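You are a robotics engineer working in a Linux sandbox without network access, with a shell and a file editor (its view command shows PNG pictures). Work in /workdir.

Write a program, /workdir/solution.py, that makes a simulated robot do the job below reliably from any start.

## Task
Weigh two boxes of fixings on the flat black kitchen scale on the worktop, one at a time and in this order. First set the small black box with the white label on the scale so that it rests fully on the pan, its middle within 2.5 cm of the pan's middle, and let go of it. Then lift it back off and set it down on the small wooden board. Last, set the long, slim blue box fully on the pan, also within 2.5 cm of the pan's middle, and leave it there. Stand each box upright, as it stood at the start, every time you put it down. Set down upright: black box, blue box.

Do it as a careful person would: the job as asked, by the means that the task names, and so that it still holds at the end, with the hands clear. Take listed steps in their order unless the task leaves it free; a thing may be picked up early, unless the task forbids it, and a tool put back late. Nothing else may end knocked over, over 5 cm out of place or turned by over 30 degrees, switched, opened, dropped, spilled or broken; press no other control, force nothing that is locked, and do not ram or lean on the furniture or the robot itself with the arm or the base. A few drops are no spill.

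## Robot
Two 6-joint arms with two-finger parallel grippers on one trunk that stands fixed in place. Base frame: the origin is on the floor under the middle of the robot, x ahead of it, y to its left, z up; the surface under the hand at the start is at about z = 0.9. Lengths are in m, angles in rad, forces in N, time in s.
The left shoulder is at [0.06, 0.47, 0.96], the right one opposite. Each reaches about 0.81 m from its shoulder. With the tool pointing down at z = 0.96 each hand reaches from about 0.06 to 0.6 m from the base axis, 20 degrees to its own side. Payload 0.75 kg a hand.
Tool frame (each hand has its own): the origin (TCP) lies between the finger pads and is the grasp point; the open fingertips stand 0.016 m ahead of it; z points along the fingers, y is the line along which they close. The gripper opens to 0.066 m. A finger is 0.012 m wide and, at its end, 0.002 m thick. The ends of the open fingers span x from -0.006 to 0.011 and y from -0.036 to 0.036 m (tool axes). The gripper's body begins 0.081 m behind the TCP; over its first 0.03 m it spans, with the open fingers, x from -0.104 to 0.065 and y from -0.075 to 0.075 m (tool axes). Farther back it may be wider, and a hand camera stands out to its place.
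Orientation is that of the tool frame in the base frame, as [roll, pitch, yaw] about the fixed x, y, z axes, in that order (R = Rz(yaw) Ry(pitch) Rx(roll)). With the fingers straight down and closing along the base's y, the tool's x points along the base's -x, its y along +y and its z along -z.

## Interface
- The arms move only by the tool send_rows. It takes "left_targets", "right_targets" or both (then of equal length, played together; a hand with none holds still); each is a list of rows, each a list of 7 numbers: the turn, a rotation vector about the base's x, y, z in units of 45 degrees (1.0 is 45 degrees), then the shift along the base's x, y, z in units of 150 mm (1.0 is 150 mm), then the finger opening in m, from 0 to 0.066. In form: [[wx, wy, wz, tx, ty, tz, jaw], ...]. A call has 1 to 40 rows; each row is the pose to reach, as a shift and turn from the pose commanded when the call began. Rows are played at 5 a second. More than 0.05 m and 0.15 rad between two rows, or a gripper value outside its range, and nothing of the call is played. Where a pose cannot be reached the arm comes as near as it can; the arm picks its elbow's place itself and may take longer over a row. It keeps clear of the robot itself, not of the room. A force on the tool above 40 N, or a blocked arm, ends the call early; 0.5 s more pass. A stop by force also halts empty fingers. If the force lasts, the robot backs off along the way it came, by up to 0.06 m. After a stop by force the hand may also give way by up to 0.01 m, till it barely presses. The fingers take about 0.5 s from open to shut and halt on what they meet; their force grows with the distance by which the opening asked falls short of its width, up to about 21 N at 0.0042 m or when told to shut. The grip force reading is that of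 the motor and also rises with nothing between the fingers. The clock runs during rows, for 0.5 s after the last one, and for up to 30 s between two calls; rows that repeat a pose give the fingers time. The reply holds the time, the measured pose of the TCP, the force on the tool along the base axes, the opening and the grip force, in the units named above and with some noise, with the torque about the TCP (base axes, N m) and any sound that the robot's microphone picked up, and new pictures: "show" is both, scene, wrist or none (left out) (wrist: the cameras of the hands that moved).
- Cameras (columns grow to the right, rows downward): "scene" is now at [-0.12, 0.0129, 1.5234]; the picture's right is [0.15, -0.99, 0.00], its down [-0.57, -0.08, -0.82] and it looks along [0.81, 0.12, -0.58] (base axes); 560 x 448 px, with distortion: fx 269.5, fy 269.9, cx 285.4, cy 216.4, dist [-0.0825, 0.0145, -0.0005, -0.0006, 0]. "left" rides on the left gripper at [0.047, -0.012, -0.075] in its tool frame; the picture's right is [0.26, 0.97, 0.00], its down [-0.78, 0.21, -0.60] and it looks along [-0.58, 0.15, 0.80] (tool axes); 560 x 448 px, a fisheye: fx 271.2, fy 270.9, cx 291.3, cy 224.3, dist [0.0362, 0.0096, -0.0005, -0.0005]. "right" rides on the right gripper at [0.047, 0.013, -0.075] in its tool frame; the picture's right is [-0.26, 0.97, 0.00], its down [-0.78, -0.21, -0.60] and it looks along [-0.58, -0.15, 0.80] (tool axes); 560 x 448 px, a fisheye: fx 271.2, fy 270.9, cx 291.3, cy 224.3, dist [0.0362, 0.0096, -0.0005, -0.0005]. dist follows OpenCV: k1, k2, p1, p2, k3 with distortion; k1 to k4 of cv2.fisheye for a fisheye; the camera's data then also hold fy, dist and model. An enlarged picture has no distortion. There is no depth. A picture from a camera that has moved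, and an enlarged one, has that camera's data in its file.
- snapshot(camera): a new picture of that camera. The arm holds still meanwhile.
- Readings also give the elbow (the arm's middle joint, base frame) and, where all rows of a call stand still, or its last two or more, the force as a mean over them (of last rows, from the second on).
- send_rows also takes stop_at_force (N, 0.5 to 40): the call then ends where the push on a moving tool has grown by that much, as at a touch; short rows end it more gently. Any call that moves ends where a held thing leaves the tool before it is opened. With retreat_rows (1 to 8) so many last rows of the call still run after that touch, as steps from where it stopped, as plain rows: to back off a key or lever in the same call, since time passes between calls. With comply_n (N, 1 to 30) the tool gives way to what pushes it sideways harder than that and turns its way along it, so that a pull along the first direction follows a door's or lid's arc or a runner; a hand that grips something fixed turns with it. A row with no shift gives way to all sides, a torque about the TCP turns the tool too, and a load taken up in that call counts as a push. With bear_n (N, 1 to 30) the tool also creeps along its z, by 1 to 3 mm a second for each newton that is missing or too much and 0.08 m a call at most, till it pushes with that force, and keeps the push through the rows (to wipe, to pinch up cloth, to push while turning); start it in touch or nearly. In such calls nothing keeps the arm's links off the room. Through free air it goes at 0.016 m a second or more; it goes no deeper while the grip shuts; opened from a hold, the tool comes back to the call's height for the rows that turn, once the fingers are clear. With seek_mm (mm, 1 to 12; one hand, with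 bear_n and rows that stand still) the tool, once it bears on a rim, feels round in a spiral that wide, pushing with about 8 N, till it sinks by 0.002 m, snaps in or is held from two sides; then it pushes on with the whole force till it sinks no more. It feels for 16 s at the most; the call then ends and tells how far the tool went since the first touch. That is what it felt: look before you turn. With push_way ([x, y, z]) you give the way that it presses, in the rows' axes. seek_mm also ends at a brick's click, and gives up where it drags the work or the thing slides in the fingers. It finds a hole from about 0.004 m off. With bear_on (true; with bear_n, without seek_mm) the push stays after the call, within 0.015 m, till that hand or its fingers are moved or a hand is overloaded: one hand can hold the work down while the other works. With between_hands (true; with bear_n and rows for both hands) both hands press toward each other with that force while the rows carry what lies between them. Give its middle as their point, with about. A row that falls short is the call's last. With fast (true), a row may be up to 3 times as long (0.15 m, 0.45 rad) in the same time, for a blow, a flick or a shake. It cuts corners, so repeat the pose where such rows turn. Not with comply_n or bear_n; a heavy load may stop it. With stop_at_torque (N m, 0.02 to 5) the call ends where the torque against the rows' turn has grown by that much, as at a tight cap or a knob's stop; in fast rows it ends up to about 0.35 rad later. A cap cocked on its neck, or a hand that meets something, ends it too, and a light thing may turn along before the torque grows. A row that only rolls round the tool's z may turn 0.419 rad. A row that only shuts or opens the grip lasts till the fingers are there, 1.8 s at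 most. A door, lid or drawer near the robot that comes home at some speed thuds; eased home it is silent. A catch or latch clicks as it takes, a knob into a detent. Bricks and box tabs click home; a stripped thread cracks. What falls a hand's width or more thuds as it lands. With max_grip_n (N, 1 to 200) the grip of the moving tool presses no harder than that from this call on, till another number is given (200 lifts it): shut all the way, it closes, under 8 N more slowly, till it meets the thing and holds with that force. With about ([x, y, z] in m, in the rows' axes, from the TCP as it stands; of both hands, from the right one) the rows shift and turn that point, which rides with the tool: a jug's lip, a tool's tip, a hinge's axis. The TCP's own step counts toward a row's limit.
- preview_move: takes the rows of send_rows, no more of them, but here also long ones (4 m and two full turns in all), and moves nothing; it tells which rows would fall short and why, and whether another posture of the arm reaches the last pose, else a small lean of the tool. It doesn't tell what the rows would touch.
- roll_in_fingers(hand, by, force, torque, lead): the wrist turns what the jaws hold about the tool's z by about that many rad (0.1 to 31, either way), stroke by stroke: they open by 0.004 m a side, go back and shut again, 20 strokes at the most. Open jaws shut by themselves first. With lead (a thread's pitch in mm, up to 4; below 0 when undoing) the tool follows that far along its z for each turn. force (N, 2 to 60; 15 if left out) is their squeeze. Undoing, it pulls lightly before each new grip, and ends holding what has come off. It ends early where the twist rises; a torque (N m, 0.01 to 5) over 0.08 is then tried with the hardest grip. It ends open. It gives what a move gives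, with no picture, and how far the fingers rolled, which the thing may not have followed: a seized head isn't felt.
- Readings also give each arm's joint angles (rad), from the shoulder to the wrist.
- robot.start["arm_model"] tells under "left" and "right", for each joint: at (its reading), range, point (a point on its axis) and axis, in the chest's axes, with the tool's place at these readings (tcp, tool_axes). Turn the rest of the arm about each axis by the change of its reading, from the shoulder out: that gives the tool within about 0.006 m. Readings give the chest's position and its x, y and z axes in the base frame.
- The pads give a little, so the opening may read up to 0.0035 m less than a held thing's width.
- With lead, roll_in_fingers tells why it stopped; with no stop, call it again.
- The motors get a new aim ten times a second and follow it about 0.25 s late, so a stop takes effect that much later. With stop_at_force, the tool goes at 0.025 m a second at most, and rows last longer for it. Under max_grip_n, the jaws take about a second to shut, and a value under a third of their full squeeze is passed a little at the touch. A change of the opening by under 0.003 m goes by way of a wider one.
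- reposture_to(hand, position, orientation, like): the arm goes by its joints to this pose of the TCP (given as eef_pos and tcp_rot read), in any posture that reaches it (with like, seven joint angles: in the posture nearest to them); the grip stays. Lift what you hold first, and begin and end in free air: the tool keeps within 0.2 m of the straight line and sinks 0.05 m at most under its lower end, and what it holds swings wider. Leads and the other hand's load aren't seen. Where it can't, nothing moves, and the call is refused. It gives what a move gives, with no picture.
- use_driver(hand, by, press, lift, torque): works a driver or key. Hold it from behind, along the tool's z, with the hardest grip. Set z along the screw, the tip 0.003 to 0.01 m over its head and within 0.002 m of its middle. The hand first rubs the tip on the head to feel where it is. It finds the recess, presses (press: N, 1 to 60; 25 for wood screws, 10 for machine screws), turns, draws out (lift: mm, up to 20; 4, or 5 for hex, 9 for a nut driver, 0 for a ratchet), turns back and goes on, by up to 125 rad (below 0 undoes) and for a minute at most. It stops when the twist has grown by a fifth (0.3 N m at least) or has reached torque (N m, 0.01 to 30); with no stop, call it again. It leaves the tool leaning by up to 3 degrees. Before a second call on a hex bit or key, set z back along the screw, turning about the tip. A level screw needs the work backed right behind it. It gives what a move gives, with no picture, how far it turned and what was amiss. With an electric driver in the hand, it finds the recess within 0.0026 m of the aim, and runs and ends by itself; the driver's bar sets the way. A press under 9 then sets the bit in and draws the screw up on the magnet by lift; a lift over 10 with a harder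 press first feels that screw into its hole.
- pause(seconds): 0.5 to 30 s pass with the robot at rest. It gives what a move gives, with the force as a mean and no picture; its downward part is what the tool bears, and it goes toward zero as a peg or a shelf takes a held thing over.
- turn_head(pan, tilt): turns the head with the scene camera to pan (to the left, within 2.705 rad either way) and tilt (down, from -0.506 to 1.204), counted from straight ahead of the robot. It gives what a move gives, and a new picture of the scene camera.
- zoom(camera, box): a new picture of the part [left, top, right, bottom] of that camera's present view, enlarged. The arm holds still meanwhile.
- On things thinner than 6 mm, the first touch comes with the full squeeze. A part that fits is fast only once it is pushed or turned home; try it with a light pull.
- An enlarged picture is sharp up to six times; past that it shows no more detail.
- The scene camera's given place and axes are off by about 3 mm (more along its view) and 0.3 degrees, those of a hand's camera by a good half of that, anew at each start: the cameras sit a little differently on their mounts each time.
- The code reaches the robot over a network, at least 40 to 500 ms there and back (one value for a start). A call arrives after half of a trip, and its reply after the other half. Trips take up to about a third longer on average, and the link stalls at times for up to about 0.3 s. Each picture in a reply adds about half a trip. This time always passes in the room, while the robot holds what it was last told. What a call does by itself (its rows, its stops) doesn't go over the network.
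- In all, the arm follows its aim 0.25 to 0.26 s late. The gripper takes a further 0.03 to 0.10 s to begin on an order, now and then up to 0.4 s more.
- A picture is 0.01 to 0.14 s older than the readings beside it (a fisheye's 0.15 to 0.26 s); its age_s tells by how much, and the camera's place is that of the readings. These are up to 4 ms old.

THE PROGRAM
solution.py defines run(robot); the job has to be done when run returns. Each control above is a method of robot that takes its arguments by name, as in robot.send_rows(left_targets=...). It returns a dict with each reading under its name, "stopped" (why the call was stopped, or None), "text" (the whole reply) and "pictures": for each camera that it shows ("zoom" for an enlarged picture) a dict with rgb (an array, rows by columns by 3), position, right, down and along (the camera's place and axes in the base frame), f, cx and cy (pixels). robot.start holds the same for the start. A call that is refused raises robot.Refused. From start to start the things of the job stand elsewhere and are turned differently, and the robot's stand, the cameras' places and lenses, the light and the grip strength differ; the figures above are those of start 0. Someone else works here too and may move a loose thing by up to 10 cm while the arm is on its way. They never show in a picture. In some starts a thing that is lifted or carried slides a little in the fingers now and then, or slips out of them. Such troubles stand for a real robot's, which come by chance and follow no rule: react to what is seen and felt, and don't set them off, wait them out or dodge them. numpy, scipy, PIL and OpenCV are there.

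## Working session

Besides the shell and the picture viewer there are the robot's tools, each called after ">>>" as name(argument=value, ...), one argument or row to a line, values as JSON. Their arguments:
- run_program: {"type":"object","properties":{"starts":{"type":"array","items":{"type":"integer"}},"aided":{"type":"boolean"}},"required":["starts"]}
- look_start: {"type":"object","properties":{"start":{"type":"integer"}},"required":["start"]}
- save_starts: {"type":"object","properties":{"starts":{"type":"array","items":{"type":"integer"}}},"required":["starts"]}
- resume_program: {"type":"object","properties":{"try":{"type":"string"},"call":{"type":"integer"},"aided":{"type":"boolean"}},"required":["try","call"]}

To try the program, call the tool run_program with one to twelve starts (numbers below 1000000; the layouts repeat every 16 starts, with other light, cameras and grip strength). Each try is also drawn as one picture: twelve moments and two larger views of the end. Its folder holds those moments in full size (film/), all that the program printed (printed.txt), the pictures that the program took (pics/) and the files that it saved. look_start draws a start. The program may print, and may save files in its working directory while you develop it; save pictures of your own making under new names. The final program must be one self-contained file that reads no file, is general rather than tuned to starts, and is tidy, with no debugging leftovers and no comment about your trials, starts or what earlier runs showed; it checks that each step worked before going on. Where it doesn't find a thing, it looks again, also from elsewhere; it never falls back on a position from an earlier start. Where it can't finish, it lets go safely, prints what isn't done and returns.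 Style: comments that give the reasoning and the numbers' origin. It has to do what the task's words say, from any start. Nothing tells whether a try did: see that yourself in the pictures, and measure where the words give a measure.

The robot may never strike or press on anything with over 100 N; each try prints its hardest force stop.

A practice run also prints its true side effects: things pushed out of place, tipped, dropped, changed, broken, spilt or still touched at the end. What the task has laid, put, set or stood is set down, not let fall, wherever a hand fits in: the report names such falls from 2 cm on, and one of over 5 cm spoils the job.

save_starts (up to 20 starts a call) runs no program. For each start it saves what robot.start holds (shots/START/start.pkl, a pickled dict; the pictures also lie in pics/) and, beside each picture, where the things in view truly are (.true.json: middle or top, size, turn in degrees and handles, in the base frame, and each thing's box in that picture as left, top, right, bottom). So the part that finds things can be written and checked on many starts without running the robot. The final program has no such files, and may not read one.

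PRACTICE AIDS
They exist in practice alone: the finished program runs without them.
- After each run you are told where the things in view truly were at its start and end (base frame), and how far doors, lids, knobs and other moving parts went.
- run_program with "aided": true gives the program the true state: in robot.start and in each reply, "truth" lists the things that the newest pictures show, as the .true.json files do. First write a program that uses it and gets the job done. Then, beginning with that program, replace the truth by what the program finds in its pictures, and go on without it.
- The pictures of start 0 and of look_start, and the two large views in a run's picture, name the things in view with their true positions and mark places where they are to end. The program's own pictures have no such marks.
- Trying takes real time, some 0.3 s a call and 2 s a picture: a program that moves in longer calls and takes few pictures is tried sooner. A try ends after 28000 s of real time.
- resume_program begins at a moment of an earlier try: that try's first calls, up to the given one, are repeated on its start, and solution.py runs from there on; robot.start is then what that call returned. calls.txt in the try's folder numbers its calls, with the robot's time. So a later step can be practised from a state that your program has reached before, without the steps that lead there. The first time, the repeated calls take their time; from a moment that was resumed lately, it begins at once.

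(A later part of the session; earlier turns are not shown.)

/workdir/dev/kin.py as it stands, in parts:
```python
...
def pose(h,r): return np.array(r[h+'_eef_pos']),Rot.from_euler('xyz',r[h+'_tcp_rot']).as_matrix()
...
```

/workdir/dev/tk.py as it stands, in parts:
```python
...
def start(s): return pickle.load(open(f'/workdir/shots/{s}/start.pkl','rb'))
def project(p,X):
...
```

View /workdir/pics/s.png

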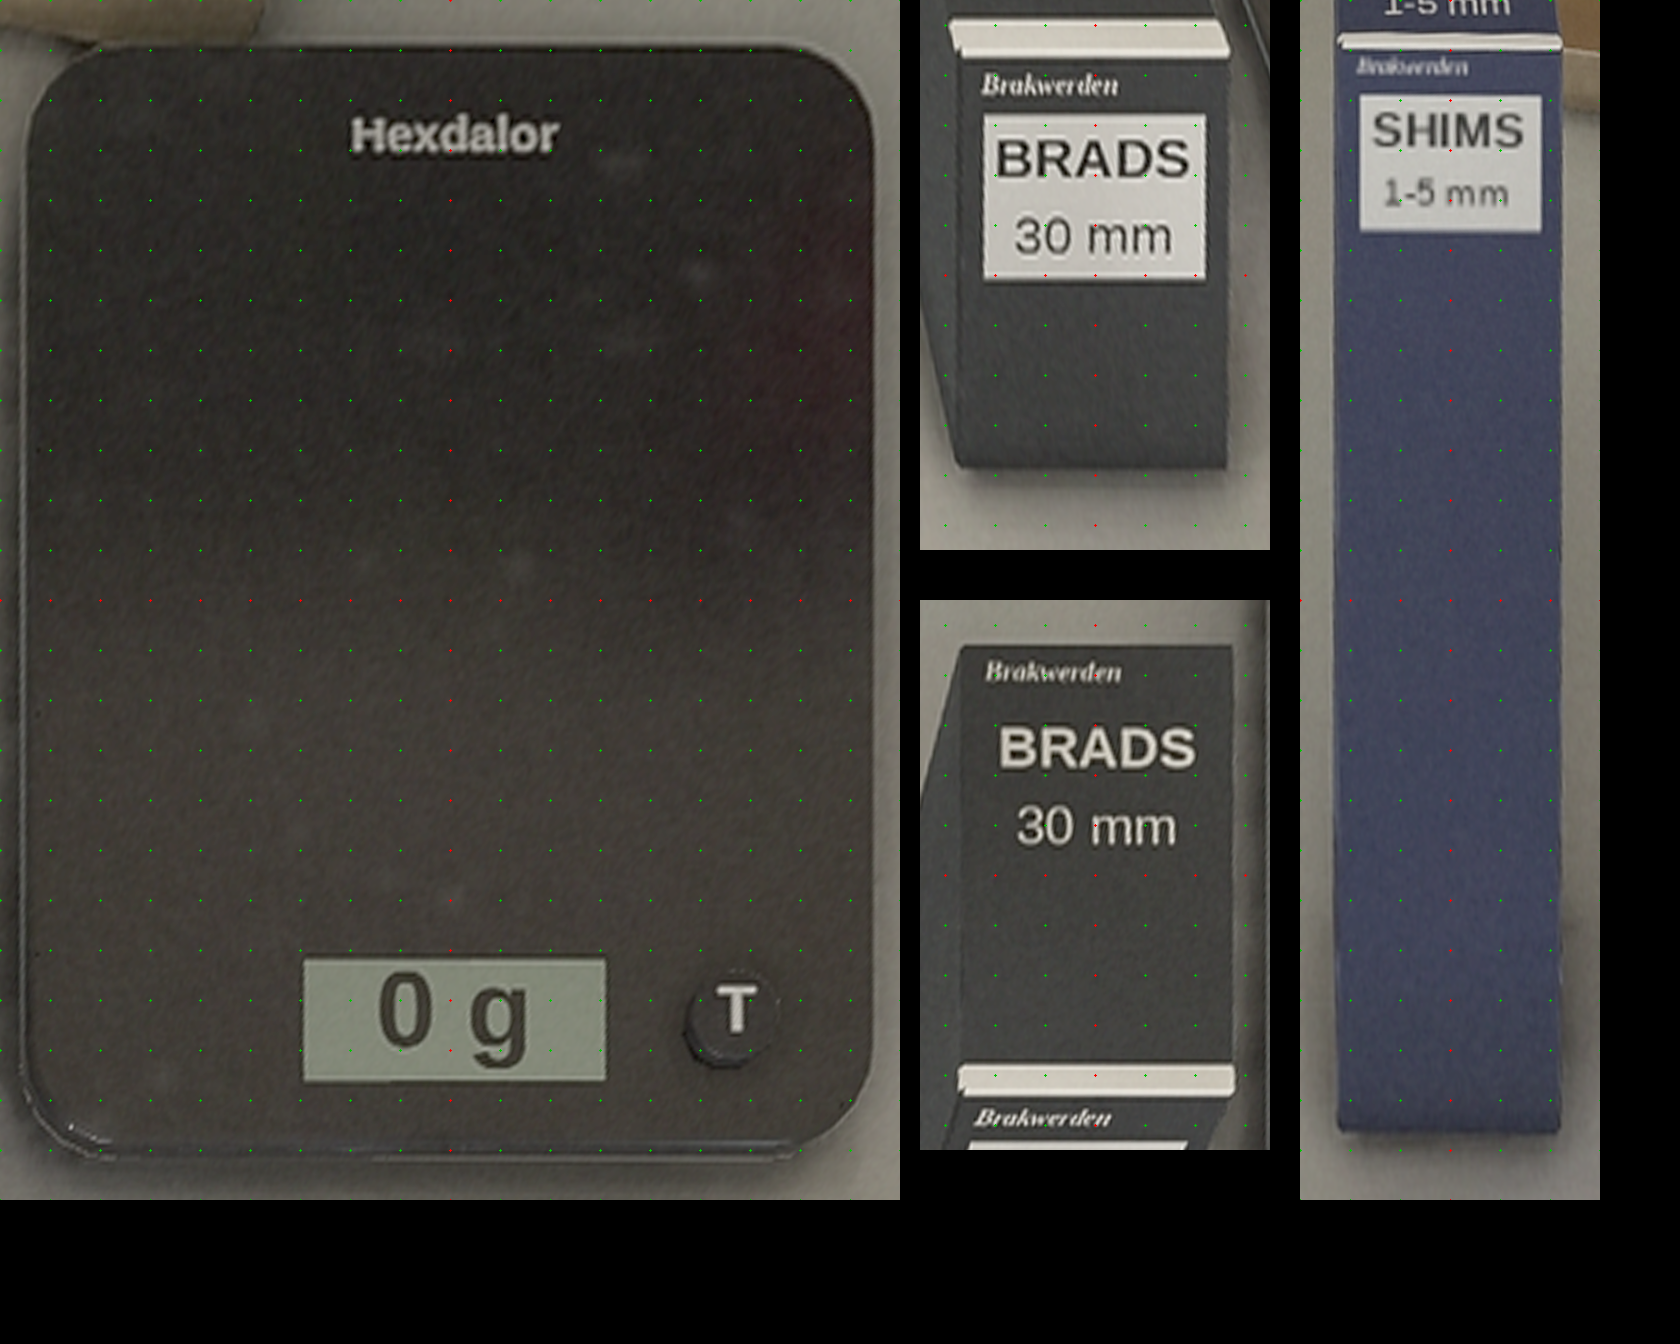

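View /workdir/pics/s2.png

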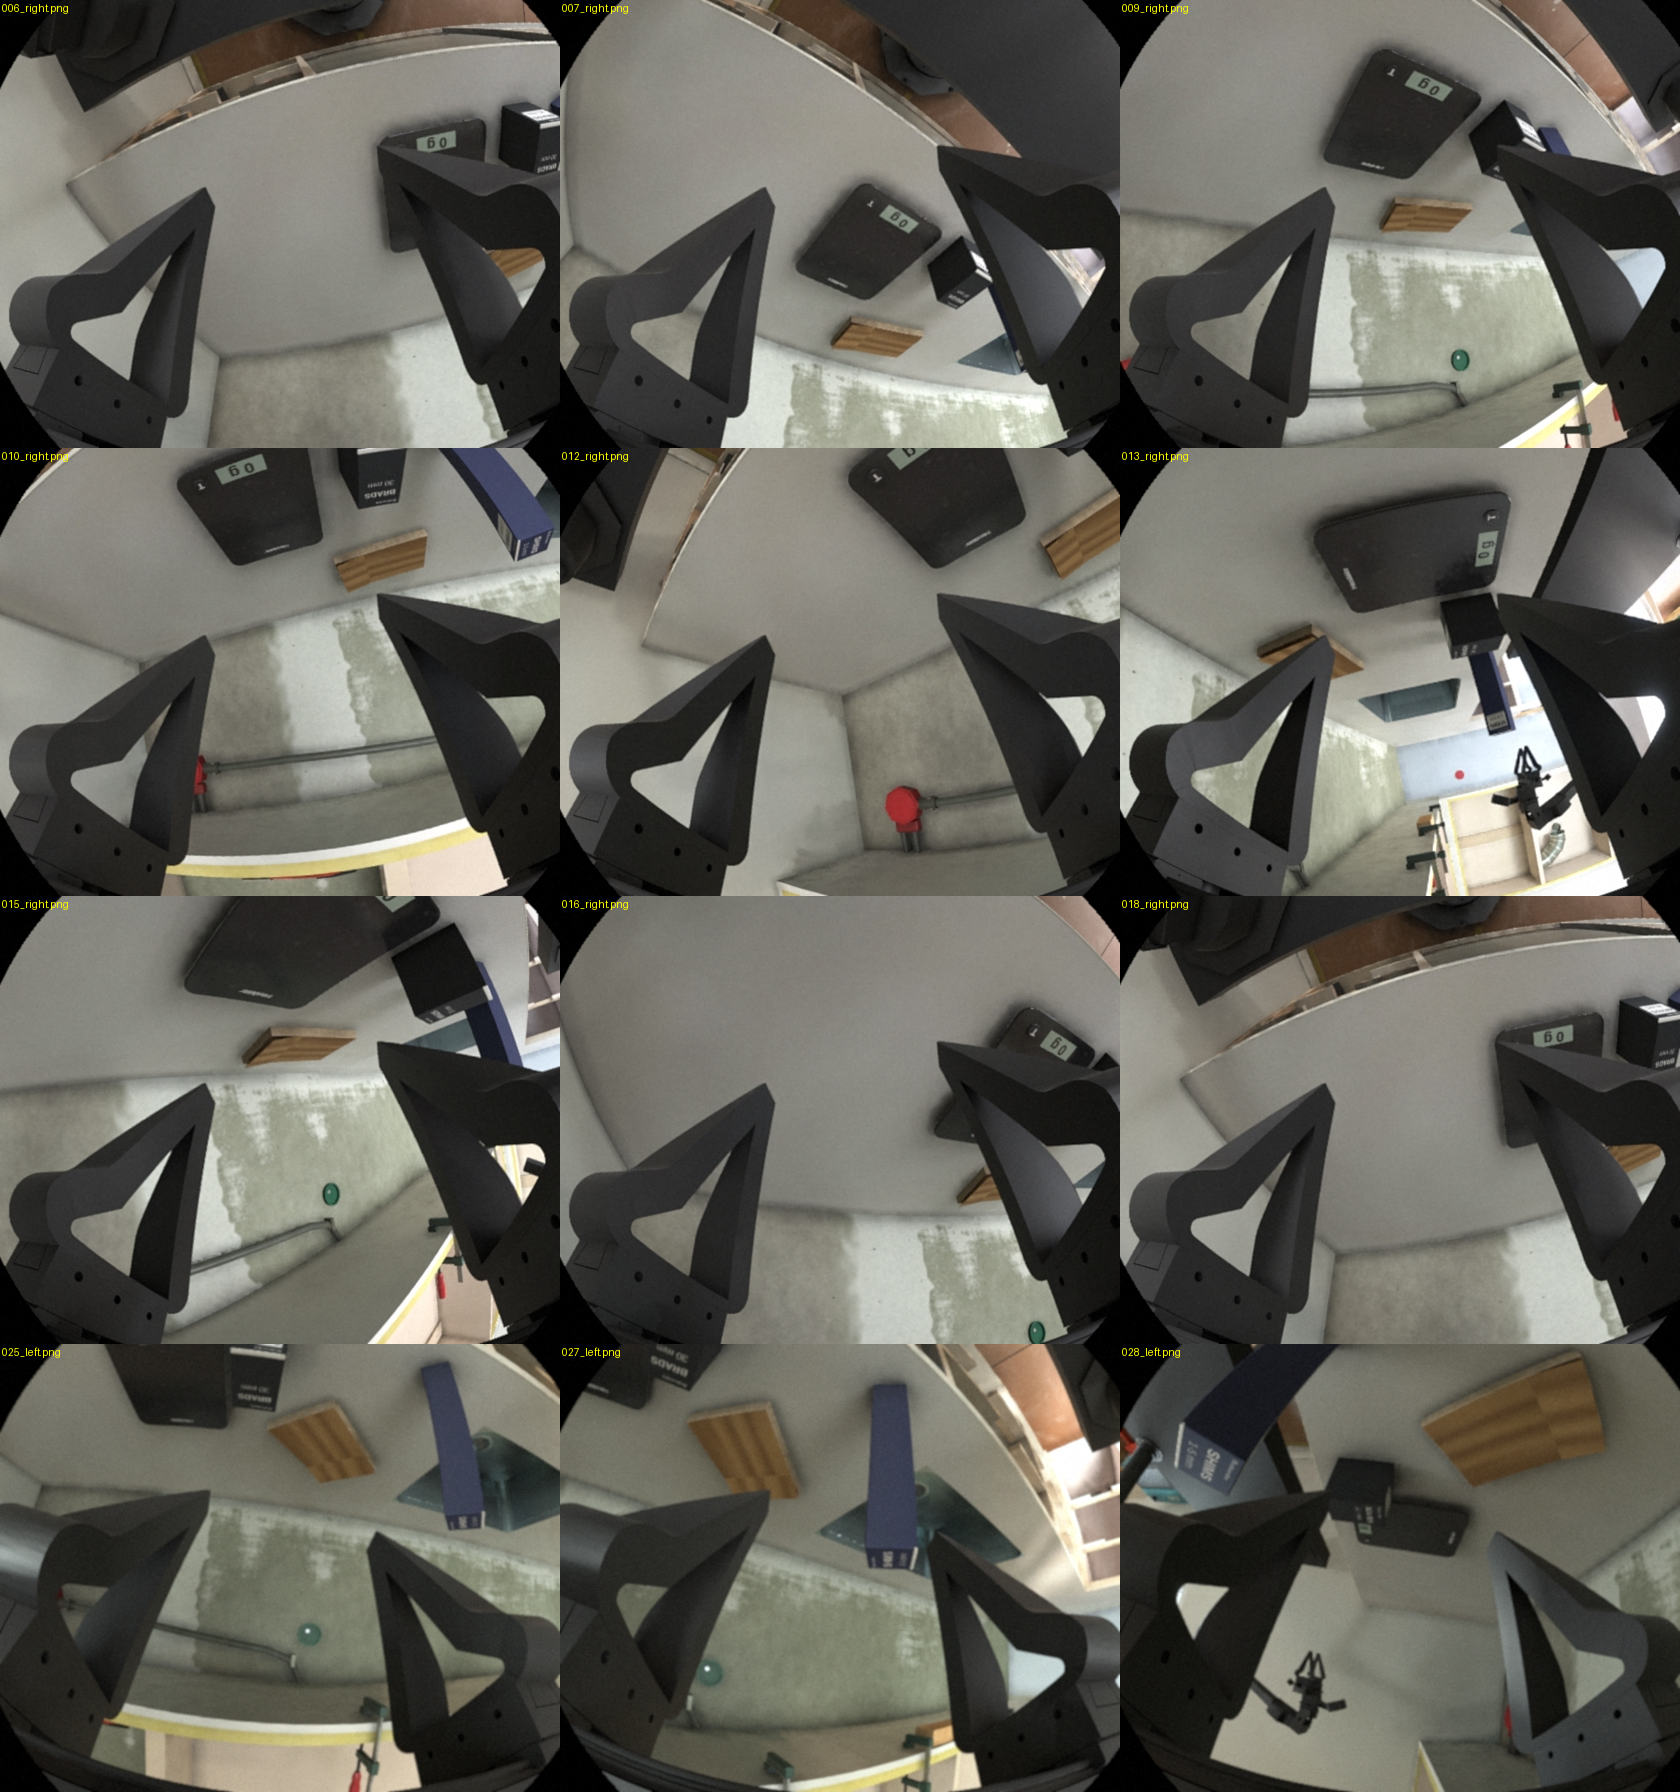

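```bash
cd /workdir/dev; cat > t4.py <<'E'
from tk import *
out=[]
for h in ('left','right'):
    ims=[]
    for s in range(8):
        log=pickle.load(open(f'../runs/005_start{s}/log.pkl','rb'))
        a=np.array([r['pictures'][h]['rgb'] for k,r in log if k==h]); ims.append(np.percentile(a,70,axis=0))
    np.save(f'fingers_{h}.npy',np.array(ims).astype(np.uint8))
    im=cv2.resize(np.median(ims,0).astype(np.uint8),None,fx=2,fy=2,interpolation=cv2.INTER_CUBIC)
    im=(255*(im/255.)**.7).astype(np.uint8)
    for x in range(0,560,20):
        for y in range(0,448,20): cv2.circle(im,(2*x,2*y),1+(x%100==0 and y%100==0)*2,(255,0,0),-1)
    out.append(im[200:])
Image.fromarray(np.vstack(out)).save('../pics/s.png')
E
python3 t4.py
```

```text
(no output)
```

View /workdir/pics/s.png

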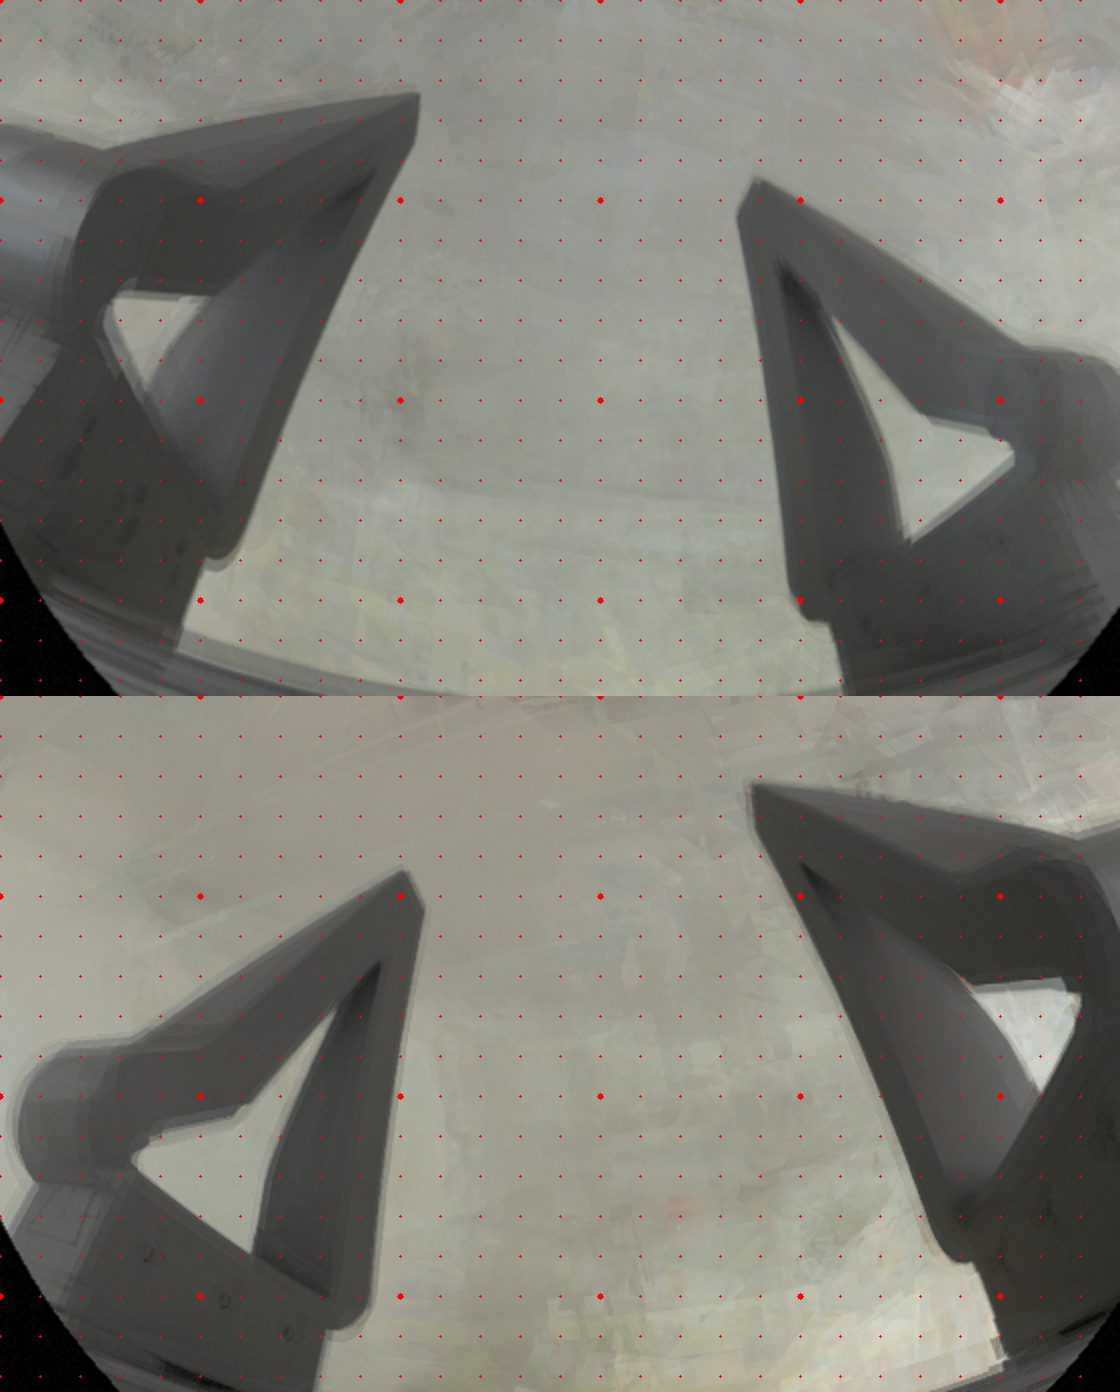

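```bash
cd /workdir/dev; cat > t5.py <<'E'
from tk import *; from kin import pose
from scipy.optimize import least_squares
np.set_printoptions(precision=4,suppress=True)
cam={}
for h in('left','right'):
    cs=[]
    for s in range(16):
        r=start(s);p0,R0=pose(h,r);c=r['pictures'][h]; cs.append([R0.T@(c['position']-p0)]+[R0.T@c[k] for k in('right','down','along')])
    m=np.mean(cs,0); cam[h]=dict(c,position=m[0],right=m[1],down=m[2],along=m[3]); print(m)
for n,o in dict(tiptop=[(210,146.5),(379,189),(202.5,187),(377,144)],tipbot=[(208,170),(368.5,208),(212,208),(378,166)],low=[(120,370),(395,395),(185,400),(467,368)],top=[(52,175),(513,273),(65,272),(538,170)],notch=[(103,381),(414,411),(165,416),(486,383)]).items():
    f=lambda X:np.concatenate([project(cam[h],X*[1,sg,1])-u for (h,sg),u in zip([('left',-1),('left',1),('right',-1),('right',1)],o)])
    r=least_squares(f,[0,.033,0]); print(n,r.x,r.fun.round(1))
E
python3 t5.py
```

```text
[[ 0.0472 -0.0125 -0.076 ]
 [ 0.2559  0.9667 -0.0003]
 [-0.7757  0.2051 -0.5968]
 [-0.5769  0.153   0.8024]]
[[ 0.0474  0.0126 -0.0758]
 [-0.2559  0.9667 -0.0005]
 [-0.7758 -0.2058 -0.5965]
 [-0.5767 -0.1522  0.8026]]
tiptop [0.0088 0.033  0.0137] [-2.4 -1.2  0.6 -2.1  0.3  0.9 -2.2  2.2]
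tipbot [-0.0001  0.0324  0.0129] [-2.  -1.4  1.2 -1.7  0.6 -0.7 -1.5  3.6]
low [-0.0256  0.0399 -0.0529] [-1.7 -3.7  1.5  4.6  1.1  0.7 -3.  -0.6]
top [ 0.0217  0.0519 -0.0404] [-3.8 -3.   2.2 -1.8  2.1  0.8 -3.6  3.7]
notch [-0.0184  0.0402 -0.06  ] [-3.  -0.6  2.   3.1  1.7 -0.7 -3.7 -1.4]
```

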